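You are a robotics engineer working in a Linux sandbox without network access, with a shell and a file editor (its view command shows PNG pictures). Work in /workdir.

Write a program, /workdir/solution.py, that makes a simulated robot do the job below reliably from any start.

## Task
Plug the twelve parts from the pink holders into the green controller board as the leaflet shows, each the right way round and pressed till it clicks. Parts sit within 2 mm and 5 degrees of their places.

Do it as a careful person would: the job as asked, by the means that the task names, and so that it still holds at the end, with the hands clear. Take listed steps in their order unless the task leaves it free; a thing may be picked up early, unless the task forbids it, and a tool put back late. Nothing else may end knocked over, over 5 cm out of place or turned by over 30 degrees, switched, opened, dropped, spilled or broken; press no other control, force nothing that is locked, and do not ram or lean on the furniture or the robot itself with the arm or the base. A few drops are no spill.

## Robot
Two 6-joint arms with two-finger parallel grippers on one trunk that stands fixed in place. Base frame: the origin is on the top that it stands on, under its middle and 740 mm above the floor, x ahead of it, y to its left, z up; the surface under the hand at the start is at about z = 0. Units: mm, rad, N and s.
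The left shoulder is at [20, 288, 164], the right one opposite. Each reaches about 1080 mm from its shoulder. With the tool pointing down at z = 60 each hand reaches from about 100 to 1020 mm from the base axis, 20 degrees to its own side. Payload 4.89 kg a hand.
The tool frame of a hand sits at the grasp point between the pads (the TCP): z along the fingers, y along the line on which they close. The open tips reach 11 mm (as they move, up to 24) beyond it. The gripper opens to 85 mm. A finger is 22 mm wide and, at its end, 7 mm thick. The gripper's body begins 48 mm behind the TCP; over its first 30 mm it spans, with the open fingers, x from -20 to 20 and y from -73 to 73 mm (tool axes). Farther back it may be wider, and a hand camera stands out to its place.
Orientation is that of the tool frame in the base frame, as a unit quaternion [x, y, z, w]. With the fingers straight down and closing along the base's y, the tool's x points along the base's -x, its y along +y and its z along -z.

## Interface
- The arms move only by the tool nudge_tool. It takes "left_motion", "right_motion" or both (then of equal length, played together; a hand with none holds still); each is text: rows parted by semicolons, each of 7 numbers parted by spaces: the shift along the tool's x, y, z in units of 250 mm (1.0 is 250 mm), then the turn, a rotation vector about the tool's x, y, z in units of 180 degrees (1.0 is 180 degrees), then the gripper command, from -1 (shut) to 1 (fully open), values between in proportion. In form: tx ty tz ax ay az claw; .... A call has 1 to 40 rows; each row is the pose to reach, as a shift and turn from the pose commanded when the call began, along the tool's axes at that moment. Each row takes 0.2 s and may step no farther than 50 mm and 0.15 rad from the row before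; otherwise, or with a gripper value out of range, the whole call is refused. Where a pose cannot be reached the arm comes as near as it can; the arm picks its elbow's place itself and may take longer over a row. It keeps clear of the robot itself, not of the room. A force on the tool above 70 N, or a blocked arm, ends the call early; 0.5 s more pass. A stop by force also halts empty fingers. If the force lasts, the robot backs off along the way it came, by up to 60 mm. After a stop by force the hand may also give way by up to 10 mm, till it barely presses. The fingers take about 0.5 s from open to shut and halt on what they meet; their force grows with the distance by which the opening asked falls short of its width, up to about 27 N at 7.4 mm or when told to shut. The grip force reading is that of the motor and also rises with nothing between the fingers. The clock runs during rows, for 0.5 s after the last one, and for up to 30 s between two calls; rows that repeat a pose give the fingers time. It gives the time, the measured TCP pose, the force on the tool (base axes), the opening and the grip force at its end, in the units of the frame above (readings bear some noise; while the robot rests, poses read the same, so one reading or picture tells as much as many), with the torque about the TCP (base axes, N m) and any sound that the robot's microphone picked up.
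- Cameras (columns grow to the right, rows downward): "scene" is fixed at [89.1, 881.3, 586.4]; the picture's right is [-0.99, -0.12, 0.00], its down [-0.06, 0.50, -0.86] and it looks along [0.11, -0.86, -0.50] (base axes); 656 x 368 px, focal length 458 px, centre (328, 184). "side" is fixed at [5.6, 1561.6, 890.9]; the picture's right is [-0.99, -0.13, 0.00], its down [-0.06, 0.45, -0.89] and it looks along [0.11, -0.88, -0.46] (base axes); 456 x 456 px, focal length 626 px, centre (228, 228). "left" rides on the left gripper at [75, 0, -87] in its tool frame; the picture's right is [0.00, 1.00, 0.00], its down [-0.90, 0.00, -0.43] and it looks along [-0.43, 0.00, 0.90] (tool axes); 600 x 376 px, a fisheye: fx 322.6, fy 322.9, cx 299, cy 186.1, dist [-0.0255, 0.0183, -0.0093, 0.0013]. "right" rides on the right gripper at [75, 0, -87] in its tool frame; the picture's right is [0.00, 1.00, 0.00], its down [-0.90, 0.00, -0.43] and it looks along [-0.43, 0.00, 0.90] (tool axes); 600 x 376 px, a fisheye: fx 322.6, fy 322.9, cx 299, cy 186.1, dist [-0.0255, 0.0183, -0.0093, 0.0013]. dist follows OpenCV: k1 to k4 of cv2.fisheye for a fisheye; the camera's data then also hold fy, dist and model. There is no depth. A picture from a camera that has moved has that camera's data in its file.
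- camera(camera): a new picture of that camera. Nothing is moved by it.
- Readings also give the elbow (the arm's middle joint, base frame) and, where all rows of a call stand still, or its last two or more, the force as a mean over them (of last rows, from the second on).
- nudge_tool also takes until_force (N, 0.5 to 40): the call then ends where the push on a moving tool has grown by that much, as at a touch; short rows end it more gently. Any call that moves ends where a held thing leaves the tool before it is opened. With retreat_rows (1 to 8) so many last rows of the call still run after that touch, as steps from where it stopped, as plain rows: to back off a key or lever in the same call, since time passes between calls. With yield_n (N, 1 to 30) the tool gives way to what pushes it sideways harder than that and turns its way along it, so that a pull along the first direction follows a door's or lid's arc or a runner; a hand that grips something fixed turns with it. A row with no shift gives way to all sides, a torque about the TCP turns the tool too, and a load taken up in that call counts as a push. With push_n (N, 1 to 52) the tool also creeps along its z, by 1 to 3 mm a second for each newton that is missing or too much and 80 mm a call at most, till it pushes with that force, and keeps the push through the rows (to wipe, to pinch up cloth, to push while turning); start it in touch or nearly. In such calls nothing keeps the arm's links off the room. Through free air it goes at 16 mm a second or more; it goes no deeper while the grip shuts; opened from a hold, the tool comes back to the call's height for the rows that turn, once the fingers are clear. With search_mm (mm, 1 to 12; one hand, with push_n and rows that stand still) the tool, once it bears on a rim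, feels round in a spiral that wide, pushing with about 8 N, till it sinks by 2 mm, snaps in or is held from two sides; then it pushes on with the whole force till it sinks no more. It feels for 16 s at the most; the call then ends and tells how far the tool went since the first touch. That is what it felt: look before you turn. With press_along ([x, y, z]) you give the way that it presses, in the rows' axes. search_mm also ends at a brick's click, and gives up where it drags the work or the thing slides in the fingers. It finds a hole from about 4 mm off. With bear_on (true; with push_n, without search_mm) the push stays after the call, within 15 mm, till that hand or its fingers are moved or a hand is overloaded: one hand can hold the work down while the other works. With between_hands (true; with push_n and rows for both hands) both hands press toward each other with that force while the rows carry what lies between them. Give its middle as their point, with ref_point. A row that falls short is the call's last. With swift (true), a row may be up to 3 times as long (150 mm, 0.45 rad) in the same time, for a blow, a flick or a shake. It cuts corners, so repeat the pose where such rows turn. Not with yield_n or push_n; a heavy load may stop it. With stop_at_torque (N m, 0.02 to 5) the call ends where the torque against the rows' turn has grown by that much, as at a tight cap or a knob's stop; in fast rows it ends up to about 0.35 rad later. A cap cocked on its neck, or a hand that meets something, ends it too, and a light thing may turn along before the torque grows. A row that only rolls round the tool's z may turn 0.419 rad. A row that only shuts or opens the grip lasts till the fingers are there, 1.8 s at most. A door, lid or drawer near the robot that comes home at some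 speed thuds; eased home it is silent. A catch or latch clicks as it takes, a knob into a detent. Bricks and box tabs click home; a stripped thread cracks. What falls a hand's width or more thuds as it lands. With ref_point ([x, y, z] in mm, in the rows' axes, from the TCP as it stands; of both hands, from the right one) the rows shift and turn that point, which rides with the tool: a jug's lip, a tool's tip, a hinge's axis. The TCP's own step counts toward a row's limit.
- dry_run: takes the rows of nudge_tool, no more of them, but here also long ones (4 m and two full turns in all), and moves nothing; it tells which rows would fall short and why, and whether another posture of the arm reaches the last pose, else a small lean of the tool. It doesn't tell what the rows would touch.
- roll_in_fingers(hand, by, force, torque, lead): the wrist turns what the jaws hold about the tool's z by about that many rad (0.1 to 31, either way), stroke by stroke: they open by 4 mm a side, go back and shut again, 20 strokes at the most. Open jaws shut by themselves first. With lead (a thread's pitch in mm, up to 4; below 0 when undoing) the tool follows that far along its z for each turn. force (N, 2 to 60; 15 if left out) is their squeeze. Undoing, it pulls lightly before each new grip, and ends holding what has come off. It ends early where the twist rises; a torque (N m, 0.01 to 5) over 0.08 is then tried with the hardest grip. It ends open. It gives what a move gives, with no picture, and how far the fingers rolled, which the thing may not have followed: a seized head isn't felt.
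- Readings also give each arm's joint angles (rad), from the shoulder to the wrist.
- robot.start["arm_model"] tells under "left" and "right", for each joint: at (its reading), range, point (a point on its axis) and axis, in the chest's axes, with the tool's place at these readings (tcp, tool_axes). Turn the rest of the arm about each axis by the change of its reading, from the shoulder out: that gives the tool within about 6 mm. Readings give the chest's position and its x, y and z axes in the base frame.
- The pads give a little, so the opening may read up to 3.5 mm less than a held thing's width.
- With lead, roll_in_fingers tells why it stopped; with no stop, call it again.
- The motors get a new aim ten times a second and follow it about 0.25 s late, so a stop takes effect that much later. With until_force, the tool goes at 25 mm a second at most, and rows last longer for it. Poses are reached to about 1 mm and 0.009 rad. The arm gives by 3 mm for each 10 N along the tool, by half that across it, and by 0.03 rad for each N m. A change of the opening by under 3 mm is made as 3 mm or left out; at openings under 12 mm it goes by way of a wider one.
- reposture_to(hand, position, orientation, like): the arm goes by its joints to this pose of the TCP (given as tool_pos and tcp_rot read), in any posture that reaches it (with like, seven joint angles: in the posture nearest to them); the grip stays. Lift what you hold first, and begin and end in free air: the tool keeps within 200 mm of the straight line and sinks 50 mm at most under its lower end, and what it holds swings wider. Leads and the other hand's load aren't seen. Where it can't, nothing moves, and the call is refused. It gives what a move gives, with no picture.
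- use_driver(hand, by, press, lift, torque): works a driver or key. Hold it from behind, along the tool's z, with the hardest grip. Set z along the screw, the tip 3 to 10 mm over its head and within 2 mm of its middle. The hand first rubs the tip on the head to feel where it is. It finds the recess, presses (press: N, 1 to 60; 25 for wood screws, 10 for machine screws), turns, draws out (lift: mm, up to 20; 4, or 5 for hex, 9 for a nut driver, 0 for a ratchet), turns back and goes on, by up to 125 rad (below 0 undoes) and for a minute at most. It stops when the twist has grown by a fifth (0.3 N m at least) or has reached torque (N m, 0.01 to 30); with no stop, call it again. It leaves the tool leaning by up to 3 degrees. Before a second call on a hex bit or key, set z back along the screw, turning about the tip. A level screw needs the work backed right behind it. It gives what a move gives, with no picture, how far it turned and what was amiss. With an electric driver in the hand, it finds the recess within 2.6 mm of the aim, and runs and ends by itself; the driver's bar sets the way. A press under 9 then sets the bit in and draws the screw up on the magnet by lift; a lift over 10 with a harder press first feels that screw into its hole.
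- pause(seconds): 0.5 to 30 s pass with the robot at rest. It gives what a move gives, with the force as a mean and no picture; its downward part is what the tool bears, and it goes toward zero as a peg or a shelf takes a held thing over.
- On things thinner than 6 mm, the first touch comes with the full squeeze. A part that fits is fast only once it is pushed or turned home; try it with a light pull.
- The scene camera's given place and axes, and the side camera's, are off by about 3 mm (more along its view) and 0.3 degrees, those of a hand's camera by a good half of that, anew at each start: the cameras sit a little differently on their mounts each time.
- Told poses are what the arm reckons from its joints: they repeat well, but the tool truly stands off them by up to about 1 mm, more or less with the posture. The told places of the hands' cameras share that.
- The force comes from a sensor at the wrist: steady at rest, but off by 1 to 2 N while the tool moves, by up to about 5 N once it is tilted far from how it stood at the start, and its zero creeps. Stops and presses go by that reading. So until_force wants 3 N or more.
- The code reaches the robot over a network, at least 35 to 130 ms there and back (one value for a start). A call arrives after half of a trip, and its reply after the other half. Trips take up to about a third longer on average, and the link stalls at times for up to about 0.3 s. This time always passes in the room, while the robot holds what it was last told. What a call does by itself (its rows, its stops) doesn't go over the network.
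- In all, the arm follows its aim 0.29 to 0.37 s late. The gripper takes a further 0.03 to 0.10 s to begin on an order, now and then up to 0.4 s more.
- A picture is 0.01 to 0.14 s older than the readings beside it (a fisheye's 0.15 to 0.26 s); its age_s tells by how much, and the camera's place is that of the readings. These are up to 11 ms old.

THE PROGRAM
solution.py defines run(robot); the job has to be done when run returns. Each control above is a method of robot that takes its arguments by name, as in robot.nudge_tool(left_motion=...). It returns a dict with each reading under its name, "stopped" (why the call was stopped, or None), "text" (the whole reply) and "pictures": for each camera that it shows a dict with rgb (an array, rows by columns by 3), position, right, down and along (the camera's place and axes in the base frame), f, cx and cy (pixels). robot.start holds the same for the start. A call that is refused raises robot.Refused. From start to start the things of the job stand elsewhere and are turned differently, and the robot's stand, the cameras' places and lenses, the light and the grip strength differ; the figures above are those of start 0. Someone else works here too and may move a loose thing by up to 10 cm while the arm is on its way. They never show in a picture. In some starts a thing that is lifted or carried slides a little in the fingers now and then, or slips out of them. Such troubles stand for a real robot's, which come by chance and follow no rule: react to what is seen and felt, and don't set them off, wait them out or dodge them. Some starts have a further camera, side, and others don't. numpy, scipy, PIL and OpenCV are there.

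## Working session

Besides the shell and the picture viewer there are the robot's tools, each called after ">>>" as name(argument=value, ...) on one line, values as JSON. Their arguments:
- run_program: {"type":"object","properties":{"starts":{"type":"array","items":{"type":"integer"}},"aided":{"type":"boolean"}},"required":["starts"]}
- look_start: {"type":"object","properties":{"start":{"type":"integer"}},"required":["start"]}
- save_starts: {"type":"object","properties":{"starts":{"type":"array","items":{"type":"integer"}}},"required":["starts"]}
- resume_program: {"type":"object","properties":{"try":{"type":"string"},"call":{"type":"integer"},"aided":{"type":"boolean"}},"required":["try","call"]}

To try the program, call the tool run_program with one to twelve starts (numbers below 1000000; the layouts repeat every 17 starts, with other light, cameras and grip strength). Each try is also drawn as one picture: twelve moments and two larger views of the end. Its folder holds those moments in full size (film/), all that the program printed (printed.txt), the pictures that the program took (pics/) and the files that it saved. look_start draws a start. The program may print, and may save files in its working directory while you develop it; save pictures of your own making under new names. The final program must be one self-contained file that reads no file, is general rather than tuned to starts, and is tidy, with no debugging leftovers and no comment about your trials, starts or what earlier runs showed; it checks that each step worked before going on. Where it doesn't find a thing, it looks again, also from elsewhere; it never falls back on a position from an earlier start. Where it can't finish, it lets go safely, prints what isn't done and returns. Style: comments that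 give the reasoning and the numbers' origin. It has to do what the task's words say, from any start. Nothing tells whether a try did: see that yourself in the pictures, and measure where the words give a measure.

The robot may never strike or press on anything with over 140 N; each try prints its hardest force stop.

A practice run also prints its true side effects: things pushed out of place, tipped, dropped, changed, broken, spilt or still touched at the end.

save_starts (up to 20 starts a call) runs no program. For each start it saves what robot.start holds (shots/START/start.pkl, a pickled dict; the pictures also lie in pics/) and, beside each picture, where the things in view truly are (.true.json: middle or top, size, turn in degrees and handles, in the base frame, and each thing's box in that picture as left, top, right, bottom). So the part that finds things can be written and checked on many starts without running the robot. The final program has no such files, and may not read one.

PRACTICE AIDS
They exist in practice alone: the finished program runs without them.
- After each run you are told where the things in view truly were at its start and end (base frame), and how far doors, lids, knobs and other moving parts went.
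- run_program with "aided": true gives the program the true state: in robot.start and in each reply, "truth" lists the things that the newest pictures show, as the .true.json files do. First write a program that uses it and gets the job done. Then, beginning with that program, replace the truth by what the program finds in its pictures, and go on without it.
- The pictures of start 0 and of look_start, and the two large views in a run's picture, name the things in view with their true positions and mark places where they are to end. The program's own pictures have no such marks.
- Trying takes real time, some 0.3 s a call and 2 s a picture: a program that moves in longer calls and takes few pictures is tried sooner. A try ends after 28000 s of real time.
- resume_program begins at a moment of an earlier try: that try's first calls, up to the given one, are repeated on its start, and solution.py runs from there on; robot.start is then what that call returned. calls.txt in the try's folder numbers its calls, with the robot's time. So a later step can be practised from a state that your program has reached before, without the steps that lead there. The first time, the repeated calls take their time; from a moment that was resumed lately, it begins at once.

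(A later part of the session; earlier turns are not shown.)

```bash
cd /workdir; sed -n 480,900p solution.py
```

```text
                         np.abs(np.diff(dense, axis=0)).max(1) / 0.2], 0)
        spent = np.r_[0, np.cumsum(effort)] * (1.6 if len(self.load) else 1)      # a load is carried more gently
        # Each corner is a row of its own, and is held for one more so that the lagging arm doesn't cut it.
        marks = spent[::200].tolist() + [spent[-1]]
        stops = np.concatenate([np.r_[np.linspace(a, b, int(b - a) + 2)[1:], b] for a, b in zip(marks, marks[1:])])
        rows = tool_at(self.side, np.stack([np.interp(stops, spent, angles) for angles in dense.T], -1))
        for chunk in np.array_split(rows, -(-len(rows) // 22)):      # short calls turn by less than half a turn
            self.check_arrival(chunk[-1], self.play(chunk))

    def go(self, tool):
        goal = joints_for(self.side, tool)
        if not np.isfinite(goal).all():
            raise Trouble(f'out of reach for the {self.name} arm')
        self.go_joints(goal)

    def slide(self, goal, step=20.0, **options):
        """Moves the tool along a straight line."""
        way = offset(self.tool, goal)
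        count = int(max(length(way[:3]) / step, length(way[3:]) / 0.08)) + 1
        return self.play([nudged(self.tool, way * min(i / count, 1)) for i in range(1, count + 2)], **options)

    def reach(self, goal, step=20.0):
        """Slides to the goal, with a second go if friction or the give of the arm has left it off."""
        reply = self.slide(goal, step)
        if not reply['stopped'] and length(offset(goal, self.tool)[:3]) > 1.2:
            reply = self.slide(goal, step)
        self.check_arrival(goal, reply)

    def set_opening(self, opening):
        self.opening = opening
        self.play([self.tool] * 3)

    def view(self, picture):
        view = View(picture, self.mount)
        view.arm = self
        self.cell.mask_robot(view)
        for block in finger_blocks(self.gap):
            view.cover(place(self.tool, block), 4)
        self.cast = balance(view, self.cast)
        return view

    def look(self):
        return self.view(self.cell.robot.camera(camera=self.name)['pictures'][self.name])


# Out of the way: leaning back with the hand high over the shoulder, or upright and turned so that the
# shoulder's housing leaves the bench beside the column free.
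PARKS = np.array([[heading, lift, elbow, lift + elbow, np.pi / 2, 0] for heading, lift, elbow in
                  ((0, -0.45, 1.1), (0.7, -0.1, 0.6), (1.5, 0, 0.5), (-0.7, -0.3, 0.9), (-1.5, 0, 0.5))])
TIME_LIMIT = 4500.0      # s; five times what the job takes without mishaps


class Cell:
    """The robot with its two arms in its room."""

    def __init__(self, robot):
        self.robot, self.readings = robot, robot.start
        self.random = np.random.default_rng(0)
        self.clicks = 0
        self.arms = [Arm(self, name) for name in SIDES]
        # Until the bench has been seen, the walls count as just beyond the arms, and all of the bench beyond
        # the sweep of the shoulders as leaflet.
        balls = np.concatenate([arm_balls(arm.side, arm.joints) for arm in self.arms])
        radii = np.tile(BALL_RADII, 2)
        self.room = Room((balls[:, 0] + radii).max() + 20, (balls[:, 1] - radii).min() - 30,
                         np.where(COARSE.points()[..., 0] > 320, LEAFLET_HEIGHT, 0))

    @property
    def is_late(self):
        return self.readings['time_s'] > TIME_LIMIT

    def act(self, control, **arguments):
        try:
            self.readings = control(**arguments)
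        except self.robot.Refused as refusal:
            raise Trouble(f'refused: {refusal}') from None
        self.clicks += any(word in str(self.readings.get('heard')) for word in ('snap', 'click'))
        return self.readings

    def mask_robot(self, view):
        balls = [np.c_[arm_balls(arm.side, arm.joints), BALL_RADII + 6] for arm in self.arms]
        balls = np.concatenate([part[(BALL_LINKS < 8) | (length(part[-3, :3] - view.eye) > 40)] for part in balls])
        around = unit(np.array(list(itertools.product((-1, -0.4, 0.4, 1), repeat=3))))
        camera = view.pose
        for *centre, radius in np.r_[balls, POLE_BALLS]:
            if unit(centre - camera[:3, 3]) @ camera[:3, 2] > 0.2 and length(centre - camera[:3, 3]) > 1.5 * radius:
                view.cover(centre + radius * around)

    def room_at_parks(self, arm, joints):
        """For each pose of the arm (first axis) and each park of the other: the room between the two."""
        rooms = np.stack([arm.clearance_to_other(joints, park) for park in PARKS], -1)
        return np.where(arm.other.own_clearance(PARKS) > 0, rooms, -np.inf)

    def make_way(self, arm, joints):
        """Parks the other arm so that this one can take all these joint angles."""
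        rooms, other = self.room_at_parks(arm, joints).min(0), arm.other
        if not rooms.max() > 0:      # NaN stands for a pose out of reach
            raise Trouble(f'no room for the {arm.name} arm')
        parks = PARKS[rooms >= min(rooms.max(), 25)]
        if np.abs(other.joints - parks).max(1).min() < 0.1:
            return
        try:
            if other.clearance_to_other(parks[:1])[0] < 0:
                raise Trouble('the park is taken')
            other.go_joints(parks[0])
        except Trouble:
            arm.go_joints(PARKS[0])
            other.go_joints(parks[0])


# ---------------------------------------------------------------- the bench as a whole

# Colours are compared as (log red/green, log blue/green, log brightness): shade changes only the last.
WOOD, PINK = np.array([0.23, -0.34, 4.75]), np.array([0.30, 0.04, 5.0])


def log_colours(rgb):
    logs = np.log(rgb + 4)
    return np.stack([logs[..., 0] - logs[..., 1], logs[..., 2] - logs[..., 1], logs.mean(-1)], -1)


def is_wood(colours):
    """Wood's hue, at the strength that its grain allows; the walls have less than half of it."""
    strength = colours[..., :2] @ WOOD[:2] / (WOOD[:2] @ WOOD[:2])
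    return (strength > 0.66) & (strength < 1.5) & (length(colours[..., :2] - strength[..., None] * WOOD[:2]) < 0.09)


def is_pink(colours):
    return (length(colours[..., :2] - PINK[:2]) < 0.13) & (colours[..., 2] > 4.2)


def is_green(colours):
    return (colours[..., 0] < -0.15) & (colours[..., 1] < 0.0)


def regions(mask, least=0):
    """The connected parts of a mask with at least so many cells, largest first."""
    count, labels, stats, _ = cv2.connectedComponentsWithStats(mask.astype(np.uint8), connectivity=4)
    sizes = stats[:, cv2.CC_STAT_AREA]
    return [labels == i for i in sorted(range(1, count), key=lambda i: -sizes[i]) if sizes[i] >= least]


def opened(mask, radius):
    return cv2.morphologyEx(mask.astype(np.uint8), cv2.MORPH_OPEN, disc(radius)) > 0


def closed(mask, radius):
    return cv2.morphologyEx(mask.astype(np.uint8), cv2.MORPH_CLOSE, disc(radius)) > 0


# As measured in pictures: the green board and the steel plate under it (half sizes and height), and a holder.
BOARD_TOP, BOARD_HALF, PLATE_HALF = 13.2, np.array([120.0, 80.0]), np.array([132.0, 86.0])
PLATE_TOP = 6.0
HOLDER_TOP, HOLDER_HALF = 10.0, np.array([85.0, 62.5])
MAP = Grid(4.0)


class Bench:
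    """What all pictures so far show of the bench, cell by cell."""

    def __init__(self):
        self.seen, self.wood, self.pink, self.green = np.zeros((4,) + MAP.shape)
        self.board = None
        self.holders = []

    def add(self, view):
        for height, test, count in ((0, is_wood, self.wood), (HOLDER_TOP, is_pink, self.pink),
                                    (BOARD_TOP, is_green, self.green)):
            points = MAP.points(height)
            pixels = view.project(points)
            # Near and steep views count most.
            weight = view.shows(pixels) * (unit(view.eye - points)[..., 2] > 0.4) * (400 / length(view.eye - points)) ** 4
            count += weight * test(sample(view.colours, pixels))
        self.seen += weight

    def fade(self):
        """Lets the coming views outweigh those so far, since things may have been moved."""
        for count in (self.seen, self.wood, self.pink, self.green):
            count *= 0.03

    def rectangles(self, count, half):
        """Poses of the patches of one colour that are about as large as the rectangle, the likest first."""
        found = []
        for region in regions(opened(closed(count > 0.5 * self.seen, 3), 6), 2 * half.prod() / MAP.cell ** 2):
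            centre, size, angle = cv2.minAreaRect(MAP.points()[region][:, :2].astype(np.float32))
            misfit = np.abs(np.sort(size) / np.sort(2 * half) - 1).max()
            if misfit < 0.25:
                found.append((misfit, pose(turn('z', rad(angle + 90 * (size[0] < size[1]))), (*centre, 0))))
        return [where for _, where in sorted(found, key=lambda entry: entry[0])]

    def footprint(self, where, half, grid=MAP):
        return grid.fill(np.zeros(grid.shape, np.uint8), place(where, box((*-half, 0), (*half, 0))), 1) > 0

    def update(self):
        """Sorts the cells into bare bench (with the board, the holders and small things) and the rest."""
        self.holders = self.rectangles(self.pink, HOLDER_HALF)
        flat = opened(self.wood > 0.1 * self.seen, 1)
        for where, half in [(where, HOLDER_HALF) for where in self.holders] + [(self.board, PLATE_HALF)]:
            if where is not None:
                flat |= self.footprint(where, half + 8)
        flat = regions(closed(flat, 2))[0]
        self.flat = ~opened(~flat, 7)      # what is less than 60 mm across is taken for a part

    def room(self):
        """The walls stand where the wood ends. Behind the board, what isn't bench counts as leaflet."""
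        x, y = MAP.points()[:, 0, 0], MAP.points()[0, :, 1]
        back_wall = x[self.flat.sum(1) > 80 / MAP.cell].max()
        right_wall = y[self.flat.sum(0) > 120 / MAP.cell].min()
        behind = 320 if self.board is None else self.board[0, 3] + 60
        # A leaflet leans back by 32 degrees from its lower edge; 1.8 is a little steeper than that.
        depth = np.cumsum(~self.flat & (x > behind)[:, None], 0) * MAP.cell
        tall = np.where(self.flat, 0, np.minimum(1.8 * depth, LEAFLET_HEIGHT))
        return Room(back_wall, right_wall, COARSE.copied(MAP, ndimage.maximum_filter(tall, 3)))


def balance(view, cast=None):
    """Gives the view its colours, with the camera's cast and exposure taken out by way of the wood.

    Returns the cast, for later views of that camera that may show little wood.
    """
    colours = log_colours(view.smooth)
    some = colours[::4, ::4][view.clear[::4, ::4] > 0]
    if cast is None:
        cast = np.zeros(3)
        for _ in range(3):
            wood = some[is_wood(some - cast)]
            if len(wood) > 200:
                cast = np.median(wood, 0) - WOOD
    wood = some[is_wood(some - cast)]
    exposure = np.median(wood[:, 2]) - WOOD[2] if len(wood) > 500 else cast[2]
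    view.colours = (colours - (cast[0], cast[1], exposure)).astype(np.float32)
    return cast


# ---------------------------------------------------------------- the board

def rectangle(width, depth, x=0.0, y=0.0, cut=0.0):
    """Corners, anticlockwise; `cut` takes off the corner at -x, -y, as the keys do."""
    w, d = width / 2, depth / 2
    corners = [(w, -d), (w, d), (-w, d)] + ([(-w, cut - d), (cut - w, -d)] if cut else [(-w, -d)])
    return np.array(corners) + (x, y)


def circle(diameter, x=0.0, y=0.0, count=24, flat=None):
    """A polygon, anticlockwise; `flat` cuts it off that far below its middle."""
    half = 0.0 if flat is None else np.arccos(2 * flat / diameter)
    angles = np.linspace(half, 2 * np.pi - half, count + 1)[:count + (flat is not None)] - np.pi / 2
    return diameter / 2 * np.c_[np.cos(angles), np.sin(angles)] + (x, y)


def outward(outline):
    sides = unit(np.roll(outline, -1, 0) - outline)
    return np.c_[sides[:, 1], -sides[:, 0]]


def grown(outline, by):
    normals = outward(outline)
    before = np.roll(normals, 1, 0)
    return outline + by * (normals + before) / (1 + (normals * before).sum(1))[:, None]


def at_height(outline, z):
    return np.c_[outline, np.full(len(outline), z)]


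def spread(start, end, spacing):
    """Points along a line, the ends left out."""
    count = max(1, round(length(end - start) / spacing))
    return start + (end - start) * (np.arange(count)[:, None] + 0.5) / count


# The plugs' outlines: the sockets' openings as measured in pictures, less the 0.3 mm of play on each side.
PLUGS = {'radio': rectangle(14, 26, cut=5.5), 'cpu': rectangle(28, 24, cut=5.5), 'display': rectangle(32, 20, cut=5.5),
         'buzzer': circle(18, count=9, flat=5.6), 'tilt': rectangle(16, 16, cut=5.5),
         'motor': rectangle(16, 22, cut=5.5), 'fuse': rectangle(24, 3.2), 'relay': rectangle(23, 11, cut=4.2),
         'terminal': rectangle(18, 9, cut=3.4)}
# The sockets in the leaflet's order, in the board's frame (x to the right of its print, y up).
SOCKETS = [('radio', -87, 53), ('cpu', -29, 53), ('display', 29, 53), ('buzzer', 87, 53), ('tilt', -29, 3),
           ('knob', 29, 3), ('motor', -87, 3), ('motor', 87, 3), ('fuse', -29, -47), ('relay', 29, -47),
           ('terminal', -87, -47), ('terminal', 87, -47)]
RIM_TOP, PLAY, RIM_WIDTH = 20.1, 0.3, 2.5
SHAFT_TOP = 29.0      # the knob has no socket: it goes on a shaft that stands on a grey block of the rims' height


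def rim_edges():
    """Points along both edges of the rims' tops, the directions in which the white ends, and their sockets."""
    points, normals, owners = [], [], []
    for index, (kind, x, y) in enumerate(SOCKETS):
        rings = ([(rectangle(17, 17), 1)] if kind == 'knob' else
                 [(grown(PLUGS[kind], PLAY), -1), (grown(PLUGS[kind], PLAY + RIM_WIDTH), 1)])
        for outline, sign in rings:
            corners = at_height(outline + (x, y), RIM_TOP)
            for start, end, normal in zip(corners, np.roll(corners, -1, 0), at_height(outward(outline), 0)):
                line = spread(start, end, 3.0)
                points += list(line)
                normals += [sign * normal] * len(line)
                owners += [index] * len(line)
    return np.array(points), np.array(normals), np.array(owners)


RIM_POINTS, RIM_NORMALS, RIM_OWNERS = rim_edges()


def across(view, points, tangents):
    """The points' pixels, and the unit normals in the picture of the edges that run through them."""
    pixels, further = view.project(np.array([points, points + 0.1 * tangents]))
    along = unit(further - pixels)
    return pixels, np.c_[along[:, 1], -along[:, 0]]


def find_edges(view, pixels, normals, reach, step_of):
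    """Looks along each normal for an edge within `reach` pixels, the strong and near rather than others.

    step_of turns the changes of colour along the way into the strength of the edge that is wanted.
    Returns how far off the edges are, and how clear (0 to 1).
    """
    offsets = np.arange(-np.ceil(reach) - 1.5, np.ceil(reach) + 1.6, 0.5)
    lines = pixels[:, None] + offsets[:, None] * normals[:, None]
    beside = normals[:, None, ::-1] * (1, -1)
    colours = sample(view.smooth, np.array([lines - beside, lines, lines + beside])).mean(0)
    strength = step_of((colours[:, 4:] - colours[:, :-4]) / (colours[:, 2:-2].mean(-1, keepdims=True) + 40))
    before, here, after, offsets = strength[:, :-2], strength[:, 1:-1], strength[:, 2:], offsets[3:-3]
    clarity = np.where((here >= before) & (here > after), here.clip(0) ** 2 / (here ** 2 + 0.12 ** 2), 0)
    best = np.arange(len(pixels)), (np.sqrt(here.clip(0)) * clarity * np.exp(-(offsets / reach) ** 2)).argmax(1)
    fraction = (after - before)[best] / np.maximum((4 * (2 * here - before - after))[best], 1e-6)
    return offsets[best[1]] + fraction.clip(-0.25, 0.25), clarity[best]


def fit_edges(values, spreads, match, reaches):
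    """Adjusts values so that a model's edges fall on the pictures'; a priori they are 0 +- spreads.

    match(values, reach) finds the edges. It returns a function that gives the model's distances from them
    for other values, and their weights. Returns the values and the share of edges that fit.
    """
    values, spreads = np.array(values, float), np.asarray(spreads, float)
    deltas = np.diag(np.minimum(spreads, 1) * 1e-3)
    for reach in reaches:
        distances, weights = match(values, reach)
        first = distances(values)
        slopes = np.stack([(distances(values + delta) - first) / delta.sum() for delta in deltas], 1)
        step = np.zeros(len(values))
        for _ in range(4):
            left = first + slopes @ step
            weighted = slopes.T * weights / (1 + (left / (0.3 * reach)) ** 2) ** 2
            step = -np.linalg.solve(weighted @ slopes + np.diag(spreads ** -2), weighted @ first + values / spreads ** 2)
        values += step
    return values, (weights * np.exp(-left ** 2)).sum() / max(len(left), 1)


def match_rims(view, board, points, normals, reach):
    """The rim points that the view shows, each with the line in the picture that it belongs on."""
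    seen = view.shows(view.project(place(board, points)))
    points, tangents = points[seen], np.cross(UP, normals[seen]) @ board[:3, :3].T
    pixels, normals = across(view, place(board, points), tangents)
    normals *= -1      # seen from above, this points away from the white
    offsets, weights = find_edges(view, pixels, normals, reach, lambda change: -change.mean(-1))
    return points, normals, (pixels * normals).sum(1) + offsets, weights


def rough_board(view, guess):
    """Slides and turns the pattern of the rims about the guess, both ways round, till it lies on white."""
    grid = np.stack(np.meshgrid(np.arange(-150, 151), np.arange(-150, 151), RIM_TOP), -1)[:, :, 0]
    pixels = view.project(place(guess, grid))
    white = sample(view.smooth, pixels).min(-1)
    white = (view.shows(pixels) * (white - cv2.blur(white, (9, 9)))).astype(np.float32)
    best = []
    for angle in rad(np.add.outer((0, 180), np.arange(-8, 8.1, 1.0)).ravel()):
        pattern = np.zeros((261, 261), np.float32)
        middles = np.rint((RIM_POINTS - RIM_NORMALS * RIM_WIDTH / 2) @ turn('z', angle).T + 130).astype(int)
        pattern[middles[:, 1], middles[:, 0]] = 1
        _, score, _, (x, y) = cv2.minMaxLoc(cv2.matchTemplate(white, pattern, cv2.TM_CCORR))
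        best.append((score, guess @ pose(turn('z', angle), (x - 20, y - 20, 0))))
    return max(best, key=lambda entry: entry[0])[1]


def fit_board(views, guess, spreads, mounts=(), use=slice(None), reaches=(4, 3, 2, 2, 1.5)):
    """The board's pose from its rims, and the share of them that fit. Also adjusts the camera mounts given.

    spreads: how far the guess may be off in x, y, z and about z.
    """
    def apply(values):
        for mount, part in zip(mounts, values[4:].reshape(-1, 6)):
            mount[:] = part
        return guess @ pose(turn('z', values[3]), values[:3])

    def match(values, reach):
        board = apply(values)
        found = [match_rims(view, board, RIM_POINTS[use], RIM_NORMALS[use], reach) for view in views]

        def distances(trial):
            moved = apply(trial)
            return np.concatenate([(view.project(place(moved, points)) * normals).sum(1) - lines
                                   for view, (points, normals, lines, _) in zip(views, found)])

        # The arm's own errors are the same for all edges of a picture, so that these count as few.
        return distances, np.concatenate([entry[3] for entry in found]) * 0.2

    # The cameras sit about 1.5 mm and 0.17 degrees off their told poses.
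    values, share = fit_edges(np.concatenate([np.zeros(4), *mounts]), [*spreads, *([1.2] * 3 + [0.003] * 3) * len(mounts)],
                              match, reaches)
    return apply(values), share / 0.2


# ---------------------------------------------------------------- the parts' shapes, and finding their poses

# What a face may be painted with. For the first three the pictures are asked; metal mirrors anything.
BODY, DARK, LIGHT, METAL = range(4)
PLUG_LENGTH = 6.5
SHADE_BLUR = 2.0      # changes of brightness that are slower than this (mm) are shade or glare, not print
# Directions to look from, evenly spread, about 6 degrees apart.
SIGHTS = np.array([(np.sqrt(1 - z * z) * np.cos(a), np.sqrt(1 - z * z) * np.sin(a), z)
                   for z, a in zip(np.linspace(-0.999, 0.999, 1200), np.arange(1200) * 2.39996)], np.float32)


def lettering(prints):
    """A part's top at 8 pixels per mm: 1 where it is lighter than its ground, -1 where darker.

    prints: (text, or None for a patch; x, y, width, height, shade).
    """
    image = np.zeros((400, 400), np.float32)
    for text, x, y, width, height, shade in prints:
```

```bash
cd /workdir; sed -n 900,1400p solution.py
```

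```text
    for text, x, y, width, height, shade in prints:
        ink = np.full((1, 1), 255, np.uint8)
        if text:
            ink = cv2.putText(np.zeros((80, 500), np.uint8), text, (20, 60), cv2.FONT_HERSHEY_SIMPLEX, 2, 255, 8)
            left, top, columns, rows = cv2.boundingRect(ink)
            ink = ink[top:top + rows, left:left + columns]
        ink = cv2.resize(ink[::-1], (round(8 * width), round(8 * height)), interpolation=cv2.INTER_AREA) / 255
        column, row = round(200 + 8 * x - 4 * width), round(200 + 8 * y - 4 * height)
        ground = image[row:row + ink.shape[0], column:column + ink.shape[1]]
        ground += ink * (shade - ground)
    return cv2.GaussianBlur(image, (0, 0), 3.5) - cv2.GaussianBlur(image, (0, 0), 8 * SHADE_BLUR)


class Shape:
    """A part as upright prisms (outline, bottom, top, paint), the first of which is the body that is gripped.

    The origin is under its foot, and its axes are the board's once it is plugged in.
    """

    def __init__(self, colour, blocks, prints=(), underside=(), turns=1):
        self.colour, self.blocks = np.array(colour), blocks
        self.turns = turns      # in how many ways round it fits its socket
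        outline, self.bottom, self.top, _ = blocks[0]
        self.is_round = len(outline) > 4
        self.half = np.abs(outline).max(0)
        self.corners = [np.r_[at_height(outline, low), at_height(outline, high)] for outline, low, high, _ in blocks]
        self.hull = np.concatenate(self.corners)
        self.height = self.hull[:, 2].max()
        self.middle = UP * self.height / 2
        random = np.random.default_rng(0)
        faces, edges = (random.permutation(np.concatenate(rows)) for rows in zip(*map(self.sampled, blocks)))
        faces = faces[~self.inside(faces[:, :3] + 0.02 * faces[:, 3:6])]
        edges = edges[~self.inside(edges[:, :3] + 0.02 * (edges[:, 3:6] + edges[:, 6:9]))][:600]
        # In random order, so that the first so many are always spread over the whole part.
        self.points, normals, self.paints = faces[:600, :3], faces[:600, 3:6], faces[:600, 6].astype(int)
        self.edge_points, self.tangents = edges[:, :3], edges[:, 9:]
        on_top = (faces[:, 5] > 0.5) & (faces[:, 2] > self.top - 0.01)
        printed = faces[on_top | (faces[:, 5] < -0.5) & bool(underside)][:1200]
        self.print_points = printed[:, :3]
        self.pattern = np.where(printed[:, 5] > 0, *(sample(lettering(marks), 8 * printed[:, :2] + 199.5)
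                                                     for marks in (prints, underside)))
        # For each direction to look from: how much of each point shows.
        self.face_weights = np.float16((SIGHTS @ normals.T).clip(0) * self.unhidden(self.points + 0.02 * normals))
        self.print_weights = np.float16((SIGHTS @ printed[:, 3:6].T - 0.2).clip(0)
                                        * self.unhidden(self.print_points + 0.02 * printed[:, 3:6]))
        one, two = SIGHTS @ edges[:, 3:6].T > 0, SIGHTS @ edges[:, 6:9].T > 0
        sharp = (edges[:, 3:6] * edges[:, 6:9]).sum(1) < 0.8
        self.edge_weights = (np.where(one != two, 1, 0.6 * (one & sharp)) * np.sqrt(1.001 - (SIGHTS @ self.tangents.T) ** 2)
                             * self.unhidden(self.edge_points + 0.02 * (edges[:, 3:6] + edges[:, 6:9])))
        self.edge_weights = np.float16(self.edge_weights / self.edge_weights.mean())
        # Points that are seen just beside the part.
        self.halo = (self.edge_points + 1.7 * (edges[:, 3:6] + edges[:, 6:9]))[:250]
        self.halo_weights = self.unhidden(self.halo, -np.inf)

    @staticmethod
    def sampled(block):
        """Rows for the faces (point, normal, paint) and for the edges (point, both faces' normals, tangent)."""
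        outline, low, high, paint = block
        sides = at_height(outward(outline), 0)
        grid = np.mgrid[-20:20:0.7, -20:20:0.7].reshape(2, -1).T
        grid = grid[(grid @ sides[:, :2].T < (outline * sides[:, :2]).sum(1)).all(1)]
        faces = [(*point, z, 0, 0, sign, paint) for point in grid for z, sign in ((low, -1), (high, 1))]
        edges = []
        for start, end, normal, before in zip(outline, np.roll(outline, -1, 0), sides, np.roll(sides, 1, 0)):
            if high - low > 0.4:
                faces += [(*point, z, *normal, paint) for point in spread(start, end, 0.7)
                          for z in spread(np.array([low]), np.array([high]), 0.7)[:, 0]]
                edges += [(*start, z, *normal, *before, *UP) for z in spread(np.array([low]), np.array([high]), 1.4)[:, 0]]
            edges += [(*point, z, *normal, 0, 0, sign, *unit(end - start), 0) for point in spread(start, end, 1.4)
                      for z, sign in ((high, 1), (low, -1)) if high - low > 0.9 or (sign > 0) == (high > 0)]
        return np.array(faces, np.float32), np.array(edges, np.float32)

    def planes(self):
        for outline, low, high, _ in self.blocks:
            sides = outward(outline)
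            yield (np.r_[at_height(sides, 0), [UP, -UP]].astype(np.float32),
                   np.r_[(outline * sides).sum(1), high, -low].astype(np.float32))

    def inside(self, points):
        return np.any([(points @ normals.T < levels).all(1) for normals, levels in self.planes()], 0)

    def unhidden(self, points, start=0.0):
        """For each sight and point: whether the ray from the point misses all prisms."""
        free = np.ones((len(SIGHTS), len(points)), bool)
        for normals, levels in self.planes():
            enter, leave = np.full(free.shape, start, np.float32), np.full(free.shape, np.inf, np.float32)
            for normal, level in zip(normals, levels):
                rate = SIGHTS @ normal + 1e-9
                meet = np.outer(1 / rate, level - points.astype(np.float32) @ normal)
                enter[rate < 0] = np.maximum(enter[rate < 0], meet[rate < 0])
                leave[rate > 0] = np.minimum(leave[rate > 0], meet[rate > 0])
            free &= enter >= leave
        return free


def make_shapes():
    """Sizes, prints and colours (as in log_colours) as measured in pictures."""
    def plug(kind, paint=DARK):
        return PLUGS[kind], 0, PLUG_LENGTH, paint

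    def module(kind, width, depth, top=16):
        return [(rectangle(width, depth), PLUG_LENGTH, top, BODY), plug(kind, BODY if kind == 'display' else DARK)]

    def pads(width, depth):
        return [(None, x, 0, 1.4, depth - 4, 0.4) for x in (2 - width / 2, width / 2 - 2)]

    return {
        'radio': Shape((0.07, -0.12, 4.8), module('radio', 20, 32) + [(rectangle(13, 17, 0, -3), 16, 19, METAL)],
                       [('RF', 0, -3, 8.3, 4.6, -1)] + [(None, x, 11, 0.8, 6, -0.6) for x in (-3.5, -1.4, 0.7, 2.8, 4.9)]),
        'cpu': Shape((-0.4, 0.58, 4.0), module('cpu', 34, 30) + [
            (rectangle(16, 16, -2, 2), 16, 16.7, METAL), (rectangle(14, 14, -2, 2), 16.7, 17, DARK),
            (rectangle(4.4, 9.4, 10.5, 4), 16, 18, METAL)],
                     pads(34, 30) + [('CPU', 0, -10.5, 16.5, 5.8, 1), (None, -2, 2, 16, 16, 0.7),
                                     (None, -2, 2, 14, 14, -0.4), (None, 10.5, 4, 4.4, 9.4, 0.7)]),
        'display': Shape((0.12, -0.15, 3.4), module('display', 38, 26) + [(rectangle(31, 17.5, 0, 1), 16, 20, BODY)],
                         pads(38, 26) + [('88:88', 0, 1.1, 25.6, 7.3, 1)]),
        'buzzer': Shape((0.12, -0.15, 3.5), [(circle(24), PLUG_LENGTH, 20.5, BODY), plug('buzzer', BODY)],
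                        [('+', 0, 7, 5, 5, 1), (None, 0, 0, 4, 4, -0.4)]),
        'tilt': Shape((0.6, 0.8, 3.9), module('tilt', 22, 22) + [(rectangle(6, 6, 0, 3), 16, 16.7, DARK)],
                      pads(22, 22) + [('TILT', 0, -7.5, 11.7, 4.3, 1), (None, 0, 3, 6, 6, -0.3)]),
        'knob': Shape((0.05, -0.03, 4.4), [(circle(21.8), 0, 17, BODY), (circle(6.6, count=9, flat=2), -0.1, 0, DARK)],
                      [(None, 0, 5.7, 2, 9.5, 1)], [(None, 0, 0.4, 5.5, 5, -1)]),
        'motor': Shape((1.3, -0.3, 3.9), module('motor', 22, 28) + [(rectangle(13.4, 14.2, 0, 3), 16, 24, METAL)],
                       pads(22, 28) + [('MOTOR', 0, -9.8, 14.6, 3.2, 1), (None, 0, 3, 13, 14, 0.7)]),
        'fuse': Shape((0.28, -2.1, 4.0), [(rectangle(28.8, 9), 7, 26.5, BODY)]
                      + [(rectangle(7, 1.9, x), 0, 7, METAL) for x in (-8, 8)], turns=2),
        'relay': Shape((0.8, -1.1, 4.1), module('relay', 29, 17, 28.5),
                       [('RELAY', 0, 3.1, 18.7, 4.3, -1), ('12V 10A', 0, -3.3, 22, 4.3, -1)]),
        'terminal': Shape((-0.7, -0.75, 4.0), [(rectangle(24, 15), PLUG_LENGTH, 21.5, BODY), plug('terminal', BODY)]
                          + [(circle(5, x, 1, 8), 21.5, 21.8, METAL) for x in (-5.3, 5.3)]
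                          + [(rectangle(5.6, 0.1, x, -7.55), 9.5, 15.5, DARK) for x in (-5.3, 5.3)],
                          [(None, x, 1, 4.2, 4.2, 1) for x in (-5.3, 5.3)])}


SHAPES = make_shapes()
GREYS = [kind for kind, shape in SHAPES.items() if length(shape.colour[:2]) < 0.4]      # no hue tells these apart


def likeness(colours, paint):
    """From -1 to 1: how well the colours go with a paint's."""
    hue, strength = colours[..., :2], length(paint[:2])
    if strength > 0.4:
        # Glare and deep shade both wash a hue out, but keep its direction; it counts while it outdoes the wood's.
        along = hue @ paint[:2] / strength
        aside = length(hue - along[..., None] * paint[:2] / strength)
        weakest = 0.28 + max(WOOD[:2] @ paint[:2] / strength, 0)
        misfit = np.maximum(aside / (0.1 + 0.22 * along.clip(0)), (strength - along).clip(0) / (strength - weakest))
        if paint[1] < 0 and paint[0] < 0:      # the board is green too, but bluer at the same brightness
            misfit = np.maximum(misfit, 1 + 4 * (hue[..., 1] + np.minimum(0.43 * (5.6 - colours[..., 2]), 0.63)))
    else:
        # Greys take on some of the wood's hue in its light, the more the darker they are.
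        wood = hue @ WOOD[:2] / (WOOD[:2] @ WOOD[:2])
        aside = length(hue - wood.clip(-0.2, 1)[..., None] * WOOD[:2])
        brighter = colours[..., 2] - paint[2]
        misfit = np.maximum(aside / 0.16, (wood + 0.7 * brighter).clip(0) / 1.15 if paint[2] < 4 else
                            np.maximum(wood.clip(0) / 0.68, -brighter / 1.0))
    return np.tanh(4 * (1 - misfit)).astype(np.float32)


class Window:
    """The piece of a view round a point, straightened, with what the search asks of it laid out as maps."""

    def __init__(self, view, shape, centre, half=45.0):
        self.shape, self.eye = shape, view.eye
        distance = length(centre - self.eye)
        self.native = view.focal[0] / distance      # pixels per mm
        self.scale = min(1.6 * self.native, 4.0)
        self.size = int(2 * half * self.scale)
        along = unit(centre - self.eye)
        right = unit(np.cross(view.pose[:3, 1], along))
        self.axes = np.array([right, np.cross(along, right), along])
        lens = np.diag([self.scale * distance] * 2 + [1]) + np.outer((self.size / 2, self.size / 2, 0), UP)
        self.projection = lens @ np.c_[self.axes, -self.axes @ self.eye]
        steps = (np.arange(self.size) + 0.5 - self.size / 2) / self.scale
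        pixels = view.project(centre + steps[None, :, None] * self.axes[0] + steps[:, None, None] * self.axes[1])
        self.clear = view.shows(pixels).astype(np.float32)
        self.clear[[0, -1]] = self.clear[:, [0, -1]] = 0
        colours = sample(view.colours, pixels)
        self.paint = np.array([likeness(colours, shape.colour), likeness(colours, np.array([0.12, -0.15, 3.4])),
                               likeness(colours, np.array([0.07, -0.12, 4.8])), np.zeros_like(self.clear)])
        self.paint[DARK] = np.maximum(self.paint[DARK], self.paint[BODY] - 1.2) * 0.7
        coloured = self.paint[BODY].clip(0) * (length(shape.colour[:2]) > 0.4)
        self.paint[METAL] = 0.5 * (self.paint[LIGHT].clip(0) - coloured) - 0.1
        self.paint *= self.clear
        self.brightness = colours[..., 2]
        self.shade = self.brightness - cv2.GaussianBlur(self.brightness, (0, 0), SHADE_BLUR * self.scale)
        # Edges, as their strength times their doubled direction. Soft changes are shadow or glare and are taken
        # off; a faint edge counts nearly as much as a strong one, unless the strong one is right beside it.
        pixel = self.scale / self.native
        logs = cv2.GaussianBlur(np.log(sample(view.smooth, pixels) + 12), (0, 0), 0.3 * pixel)
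        logs -= cv2.GaussianBlur(logs, (0, 0), 2.5 * pixel)
        doubled = ((cv2.Sobel(logs, -1, 1, 0) + 1j * cv2.Sobel(logs, -1, 0, 1)) ** 2).sum(-1) * (pixel / 8) ** 2
        self.edges = -doubled / (cv2.dilate(np.abs(doubled), disc(2.5 * pixel)) + 0.02 ** 2) * self.clear
        self.blurred = {}
        self.slip = np.zeros(3)      # by how much things seem shifted in this view

    def maps(self, blur):
        """Paints, edges and shade, blurred by so many mm."""
        def soften(image):
            return cv2.GaussianBlur(image, (0, 0), blur * self.scale).ravel()

        if blur not in self.blurred:
            self.blurred[blur] = (np.concatenate([soften(layer) for layer in self.paint]),
                                  (soften(self.edges.real) + 1j * soften(self.edges.imag))
                                  * np.float32(np.hypot(1, 1.2 * blur * self.native)), soften(self.shade))
        return self.blurred[blur]

    def scores(self, poses, blur, count):
        """For each pose of the part: how well colours, edges and prints agree, judged by `count` points each."""
        shape = self.shape
        paints, edges, shade = self.maps(blur)
        onto = (self.projection @ shifted(poses, self.slip)).astype(np.float32)
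        towards = ((self.eye - place(poses, shape.middle[None])) @ poses[:, :3, :3])[:, 0]
        sight = (towards.astype(np.float32) @ SIGHTS.T).argmax(1)

        def cells(points):
            u, v, w = (onto[..., :3] @ points.T + onto[..., 3:]).swapaxes(0, 1)
            column, row = ((value / w).astype(np.int32).clip(0, self.size - 1) for value in (u, v))
            return row * self.size + column

        weights = shape.face_weights[sight, :count].astype(np.float32)
        colour = (weights * paints[cells(shape.points[:count]) + shape.paints[:count] * self.size ** 2]).mean(1) * 4
        weights = shape.halo_weights[sight, :count]
        halo = (weights * paints[cells(shape.halo[:count])].clip(0)).sum(1) / (weights.sum(1) + 1)
        x, y = ((self.axes[:2] @ poses[:, :3, :3]).astype(np.float32) @ shape.tangents[:count].T).swapaxes(0, 1)
        found = edges[cells(shape.edge_points[:count])]
        along = (found.real * (x * x - y * y) + found.imag * 2 * x * y) / (x * x + y * y + 0.01)
        outline = (shape.edge_weights[sight, :count] * along).mean(1)
        prints = np.zeros(len(poses))
        if blur < 1 and shape.pattern.any():
            where = cells(shape.print_points[:2 * count])
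            weights = shape.print_weights[sight, :2 * count] * self.clear.ravel()[where]
< truncated lines 233-245 >
...elf.slip), showing)
        return np.median(sample(self.brightness, pixels[:, :2] / pixels[:, 2:]))


def stepped(poses, middle, steps):
    """The poses turned about their point `middle` by steps[..., 3:] and shifted by steps[..., :3], in base axes."""
    rotations = Rotation.from_rotvec(steps[..., 3:].reshape(-1, 3)).as_matrix().reshape(steps.shape[:-1] + (3, 3))
    rotations = rotations @ poses[..., :3, :3]
    return pose(rotations, place(poses, middle[None])[..., 0, :] + steps[..., :3] - rotations @ middle)


CUBE_TURNS = Rotation.create_group('O').as_matrix()
LEVEL = np.diag([1.0, 1, 0, 0, 0, 1])      # the freedom of a part that stands on something level


class Search:
    """Looks for the pose of a part that explains several views best."""
    # Each stage: blur (mm), points, first and last size of the steps tried (mm), rounds.
    ROUGH, CLOSE, FINE = (2.0, 100, 3.0, 1.2, 5), (0.8, 250, 1.3, 0.5, 6), (0.2, 600, 0.5, 0.08, 12)
    WEIGHTS = (0.5, -0.3, 1, 0.6)      # of colour, halo, outline and print

    def __init__(self, shape, views, centre, prior=lambda poses: 0):
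        self.shape, self.prior = shape, prior
        self.windows = [Window(view, shape, centre) for view in views]
        self.random = np.random.default_rng(0)

    def terms(self, poses, stage=FINE):
        return np.mean([np.concatenate([window.scores(some, *stage[:2]) for some in batches(poses, 60000 // stage[1])])
                        for window in self.windows], 0)

    def score(self, poses, stage=FINE):
        return self.terms(poses, stage) @ self.WEIGHTS + self.prior(poses)

    def sharpness(self, where):
        """How well the part's edges and print show at this pose, whatever glare has done to its colour."""
        return self.terms(where[None])[0] @ (0, 0, 1, 0.5)

    def certainty(self, where):
        """Above 0.2 for a part that is there: its edges show, and its colour fills its outline and ends there."""
        colour, halo, _, _ = self.terms(where[None])[0]
        certainty = self.sharpness(where) * np.clip(1.3 * colour + 0.7, 0, 1) * np.clip(1.2 - 1.4 * halo, 0, 1)
        if length(self.shape.colour[:2]) > 0.4:
            return certainty
        # On the whole a grey body shows 0.4 +- 0.3 brighter than its paint; the knob's and the buzzer's are 0.9 apart.
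        off = np.mean([window.tone(where) for window in self.windows]) - self.shape.colour[2] - 0.4
        return certainty * np.clip(1.5 - abs(off) / 0.8, 0.5, 1)

    def improve(self, poses, stage, keep=1, freedom=np.eye(6), spin=True):
        """Tries random steps from each pose and follows the better ones; returns the best distinct poses."""
        sizes, middle = np.r_[1, 1, 1, [1.3 / self.shape.half.max()] * 3], self.shape.middle
        for size in np.geomspace(*stage[2:]):
            steps = (self.random.normal(0, size, (len(poses), 10, 6)) * sizes) @ freedom.T
            steps = np.concatenate([steps, -steps], 1)
            scores = self.score(stepped(poses[:, None], middle, steps).reshape(-1, 4, 4), stage)
            weights = (np.log(5.5) - np.log(1 + (-scores).reshape(len(poses), -1).argsort(1).argsort(1))).clip(0)
            poses = stepped(poses, middle, (weights[..., None] * steps).sum(1) / weights.sum(1)[:, None])
        return self.distinct(poses, stage, keep, spin)

    def distinct(self, poses, stage, keep, spin=True):
        """The best poses that differ; without `spin`, a round part's turn about its axis is no difference."""
        poses = poses[np.argsort(-self.score(poses, stage))]
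        marks = place(poses, self.shape.middle + 10 * np.eye(3)[0 if spin or not self.shape.is_round else 2:])
        kept, left = [], np.ones(len(poses), bool)
        while left.any() and len(kept) < keep:
            kept.append(left.argmax())
            left &= length(marks - marks[kept[-1]]).max(1) > 3
        return poses[kept]

    def roughly(self, centre):
        """Poses that fit, the best first, for a part that lies in any way with its middle near the centre."""
        level = (turn('z', np.arange(6) * np.pi / 12)[:, None] @ CUBE_TURNS).reshape(-1, 3, 3)
        poses, middle = np.zeros((0, 4, 4)), self.shape.middle
        for scatter, count in ((5, 30), (1, 80)):      # the first pass only tells where it is
            rotations = np.r_[level, level, Rotation.random(1200, self.random).as_matrix()]
            tried = pose(rotations, centre - rotations @ middle + self.random.normal(0, scatter, (len(rotations), 3)))
            tried = np.r_[poses, self.distinct(tried, self.ROUGH, count, False)]
            poses = self.improve(tried, self.ROUGH, count // 3, spin=False)
            centre = place(poses[0], middle[None])[0]
        return self.improve(poses, self.CLOSE, 4, spin=False)

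    def exactly(self, poses):
        """Turned over or round, a part has much the same outline; so this tries those ways, and then looks closely."""
        body = UP * (self.shape.bottom + self.shape.top) / 2

        def turned(poses, turns):
            return (poses[:, None] @ pose(turns, body - turns @ body)).reshape(-1, 4, 4)

        others = self.distinct(turned(poses, CUBE_TURNS), self.CLOSE, 25, False)
        poses = self.improve(np.r_[poses, others], self.CLOSE, 8, spin=False)
        if self.shape.is_round:      # only the print tells its ends and its spin, and that takes a close look
            spins = turned(self.improve(poses, self.FINE, 3, spin=False), turn('z', np.arange(36) * np.pi / 18))
            poses = np.r_[self.distinct(spins, self.FINE, 5),
                          self.distinct(turned(spins[:36], turn('x', [np.pi])), self.FINE, 3)]
        return self.improve(poses, self.FINE, 8)

    def reconciled(self, where, freedom=np.eye(6)):
        """The score, the certainty and the pose when each view may be shifted a little on its own.

        The arm's errors differ from view to view, by up to 2.5 mm, which is more than the finest clues are large.
        """
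        grid, toll = np.mgrid[-4:5, -4:5].reshape(2, -1).T, 0.01
        for rounds in (((0.75, 0.5, 300), (0.15, 0.2, 600)), ((0.15, 0.2, 600),)):
            for window in self.windows:
                window.slip = window.slip * (len(rounds) == 1)
                for step, blur, count in rounds:
                    shifts = step * grid @ window.axes[:2]
                    scores = window.scores(shifted(np.tile(where, (len(shifts), 1, 1)), shifts), blur, count) @ self.WEIGHTS
                    window.slip = window.slip + shifts[(scores - toll * length(window.slip + shifts) ** 2).argmax()]
            # What the views' shifts have in common is the part's.
            across = np.concatenate([window.axes[:2] for window in self.windows]) @ freedom[:3, :3]
            slips = np.concatenate([window.axes[:2] @ window.slip for window in self.windows])
            common = np.linalg.solve(across.T @ across + 0.02 * np.eye(3), across.T @ slips)
            for window in self.windows:
                window.slip = window.slip - common
            where = self.improve(shifted(where, common)[None], (0.2, 600, 0.35, 0.08, 7), 1, freedom)[0]
        tolls = [toll * length(window.axes[:2] @ window.slip) ** 2 for window in self.windows]
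        return self.score(where[None])[0] - np.mean(tolls), self.certainty(where), where

    def settled(self, fit):
        """The fit with the part exactly level on the bench or a holder, if it is nearly so and fits as well."""
        where = fit[2]
        face = where[2, :3] * (np.abs(where[2, :3]) > np.cos(rad(9)))
        lowest = place(where, self.shape.hull)[:, 2].min()
        ground = min((0, HOLDER_TOP), key=lambda height: abs(height - lowest))
        if face.any() and abs(lowest - ground) < 3.5:
            level = stepped(where, self.shape.middle, np.r_[0, 0, 0, np.cross(where[:3, :3] @ unit(face), UP)])
            level[2, 3] += ground - place(level, self.shape.hull)[:, 2].min()
            level = self.reconciled(level, LEVEL)
            if level[0] > 0.88 * fit[0]:
                return level
        return fit

    def best_fit(self, centre):
        """The certainty, the pose, and by how much that leads over any pose that would call for another grip."""
        fits = sorted(map(self.reconciled, self.exactly(self.roughly(centre))), key=lambda fit: -fit[0])
        _, certainty, where = self.settled(fits[0])
        # The axis always matters, and which way round it is does when it stands.
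        axes = [0, 2] if where[2, 2] > 0.7 and self.shape.turns == 1 else [2]
        rivals = [score for score, _, other in fits if length((other - where)[:3, axes].T).max() > 0.5]
        return certainty, where, fits[0][0] - max(rivals, default=0)


# ---------------------------------------------------------------- choosing where to look from

def hidden_by_balls(eyes, points, balls, radii):
    """For each eye and point: whether one of that eye's balls lies between them."""
    rays = points - eyes[:, None]
    centres = balls - eyes[:, None]
    along = unit(rays) @ centres.swapaxes(1, 2)
    miss = (centres ** 2).sum(-1)[:, None] - along ** 2
    return ((miss < radii ** 2) & (along > 0) & (along < length(rays)[..., None])).any(-1)


def viewpoints(arm, points, distances, tilt, avoid, side):
    """Tool poses from which the arm's camera sees the points, and their costs, the best first.

    Good is: all points in sight, near, about `tilt` off the vertical, a short way for the arm, from the
    direction `side` (if that isn't zero), and from elsewhere and turned otherwise than the views in `avoid`.
    """
    cell, target = arm.cell, points.mean(0)
    # The target stands above the picture's middle, where the open fingers don't cover it.
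    yaw, pitch, above, aside, distance = np.array(list(itertools.product(
        rad(np.arange(0, 360, 30)), rad([-30, -15, 0, 15, 30, 45]), rad([9, 21]), rad([-28, 0, 28]), distances))).T
    axes = turn('z', yaw) @ turn('y', pitch) @ DOWN
    rays = (axes @ CAMERA[:3, :3] @ turn('x', above) @ turn('y', aside))[..., 2]
    eyes = target - distance[:, None] * rays
    tools = pose(axes, eyes - axes @ CAMERA[:3, 3])
    joints = joints_for(arm.side, tools)
    cost = (3 * np.log(distance / min(distances)) + ((np.arccos(-rays[:, 2]) - tilt) / rad(22)) ** 2
            + 0.5 * length(joints - arm.joints) + 0.5 * pitch ** 2 + 12 * rays @ side)
    for view in avoid:
        cost += 4 * np.exp(-(length(rays - unit(target - view.eye)) / 0.5) ** 2)
        cost += 4 * np.exp(-(length(axes[..., 1] - view.pose[:3, 0]) / 1.1) ** 2)
    keep = np.nonzero(arm.own_clearance(joints) > 0)[0]
    keep = keep[np.argsort(cost[keep])][:500]
    fingers = place(tools[keep], hand_points(85))
    keep = keep[(fingers[..., 2] > cell.room.far[FINE.index(fingers)]).all(-1)]
    parks = cell.room_at_parks(arm, joints[keep]) > 10
    keep, parks = keep[parks.any(1)], parks[parks.any(1)]
    if not len(keep):
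        return []
    balls = np.concatenate([arm_balls(arm.side, joints[keep])[:, BALL_LINKS < 8],
                            arm_balls(-arm.side, PARKS[parks.argmax(1)]),
                            np.broadcast_to(POLE_BALLS[:, :3], (len(keep), len(POLE_BALLS), 3))], 1)
    radii = np.r_[BALL_RADII[BALL_LINKS < 8], BALL_RADII, POLE_BALLS[:, 3]] + 6
    in_sight = (arm.frame.shows(arm.frame.lens(place(inverse(tools[keep] @ CAMERA), points)))
                & ~hidden_by_balls(eyes[keep], points, balls, radii))
    behind_leaflet = cell.room.from_tall_things(np.linspace(target, eyes[keep], 12)[2:]).min(0) < 0
    cost = cost[keep] + 12 * (1 - in_sight.mean(1)) + 0.7 * ~parks[:, 0] + 8 * behind_leaflet
    return [(cost[i], tools[keep[i]]) for i in np.argsort(cost)[:5] if in_sight[i].mean() > 0.4]


# ---------------------------------------------------------------- finding the parts

SPOTS = Grid(3.0)
COUNTS = {kind: [socket[0] for socket in SOCKETS].count(kind) for kind in SHAPES}


class Part:
    def __init__(self, kind, where, certainty):
        self.kind, self.pose, self.certainty = kind, where, certainty
        self.examined = False      # seen from close by, and not touched since
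        self.pressed = False       # pressed in its socket in vain
        self.refuted = None        # its pose as believed, if by that belief it hasn't gone into its socket
        self.cornered = False      # lying where the fingers have found no way to it
        self.failed = []           # tool poses with which it couldn't be gripped

    @property
    def shape(self):
        return SHAPES[self.kind]

    @property
    def middle(self):
        return place(self.pose, self.shape.middle[None])[0]


def resting(shape, ground, refuted=None):
    """A prior for Search: a loose part isn't sunk in the bench, doesn't hover, and most often stands upright."""
    def prior(poses):
        points = place(poses, shape.edge_points[:60])
        sunk = -1.5 - points[..., 2].min(-1)
        hovering = (points[..., 2] - ground[FINE.index(points)]).min(-1) - 2
        # The map of the ground may be out of date, so that hovering costs no more than a weak clue is worth.
        score = 0.01 * poses[:, 2, 2] - 0.02 * sunk.clip(0) - 0.02 * hovering.clip(0, 3) - 0.002 * hovering.clip(0)
        # A plug that hasn't gone in was either ill aimed or the wrong way round; that decides a close call.
        return score if refuted is None else score - 0.1 * (length(offset(refuted, poses)[:, 3:]) < 0.6)

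    return prior


def colour_patches(views, kinds, allowed):
    """For each kind, the middles of the patches of its colour, the likeliest first."""
    points = SPOTS.points(14)
    # What no picture shows counts as of every colour, so that the rim of the unseen doesn't stand out.
    shares, seen = np.full((len(kinds),) + SPOTS.shape, 0.01), np.full(SPOTS.shape, 0.01)
    for view in views:
        steep = unit(view.eye - points)[..., 2]
        near = steep > 0.45
        pixels = view.project(points[near])
        weight = view.shows(pixels) * (400 * steep[near] / length(view.eye - points[near])) ** 4
        colours = sample(view.colours, pixels)
        seen[near] += weight
        for share, kind in zip(shares, kinds):
            share[near] += weight * likeness(colours, SHAPES[kind].colour).clip(0)
    patches = {}
    for share, kind in zip(shares / seen, kinds):
        # A patch of a part's size stands out from what is round it; the board and its plate don't.
        peaks = cv2.GaussianBlur(share, (0, 0), 2) - 0.8 * cv2.GaussianBlur(share, (0, 0), 7)
        found = (peaks == cv2.dilate(peaks, disc(7))) & (peaks > 0.08) & allowed & (seen > 0.05)
        patches[kind] = points[found][np.argsort(-peaks[found])]
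    return patches


def best_views(views, centre, count):
    """The nearest views that show most of a part at the centre."""
    around = centre + box((-12, -12, 0), (12, 12, 8))
    showing = [view for view in views if view.shows(view.project(around)).mean() > 0.7 and unit(view.eye - centre)[2] > 0.4]
```

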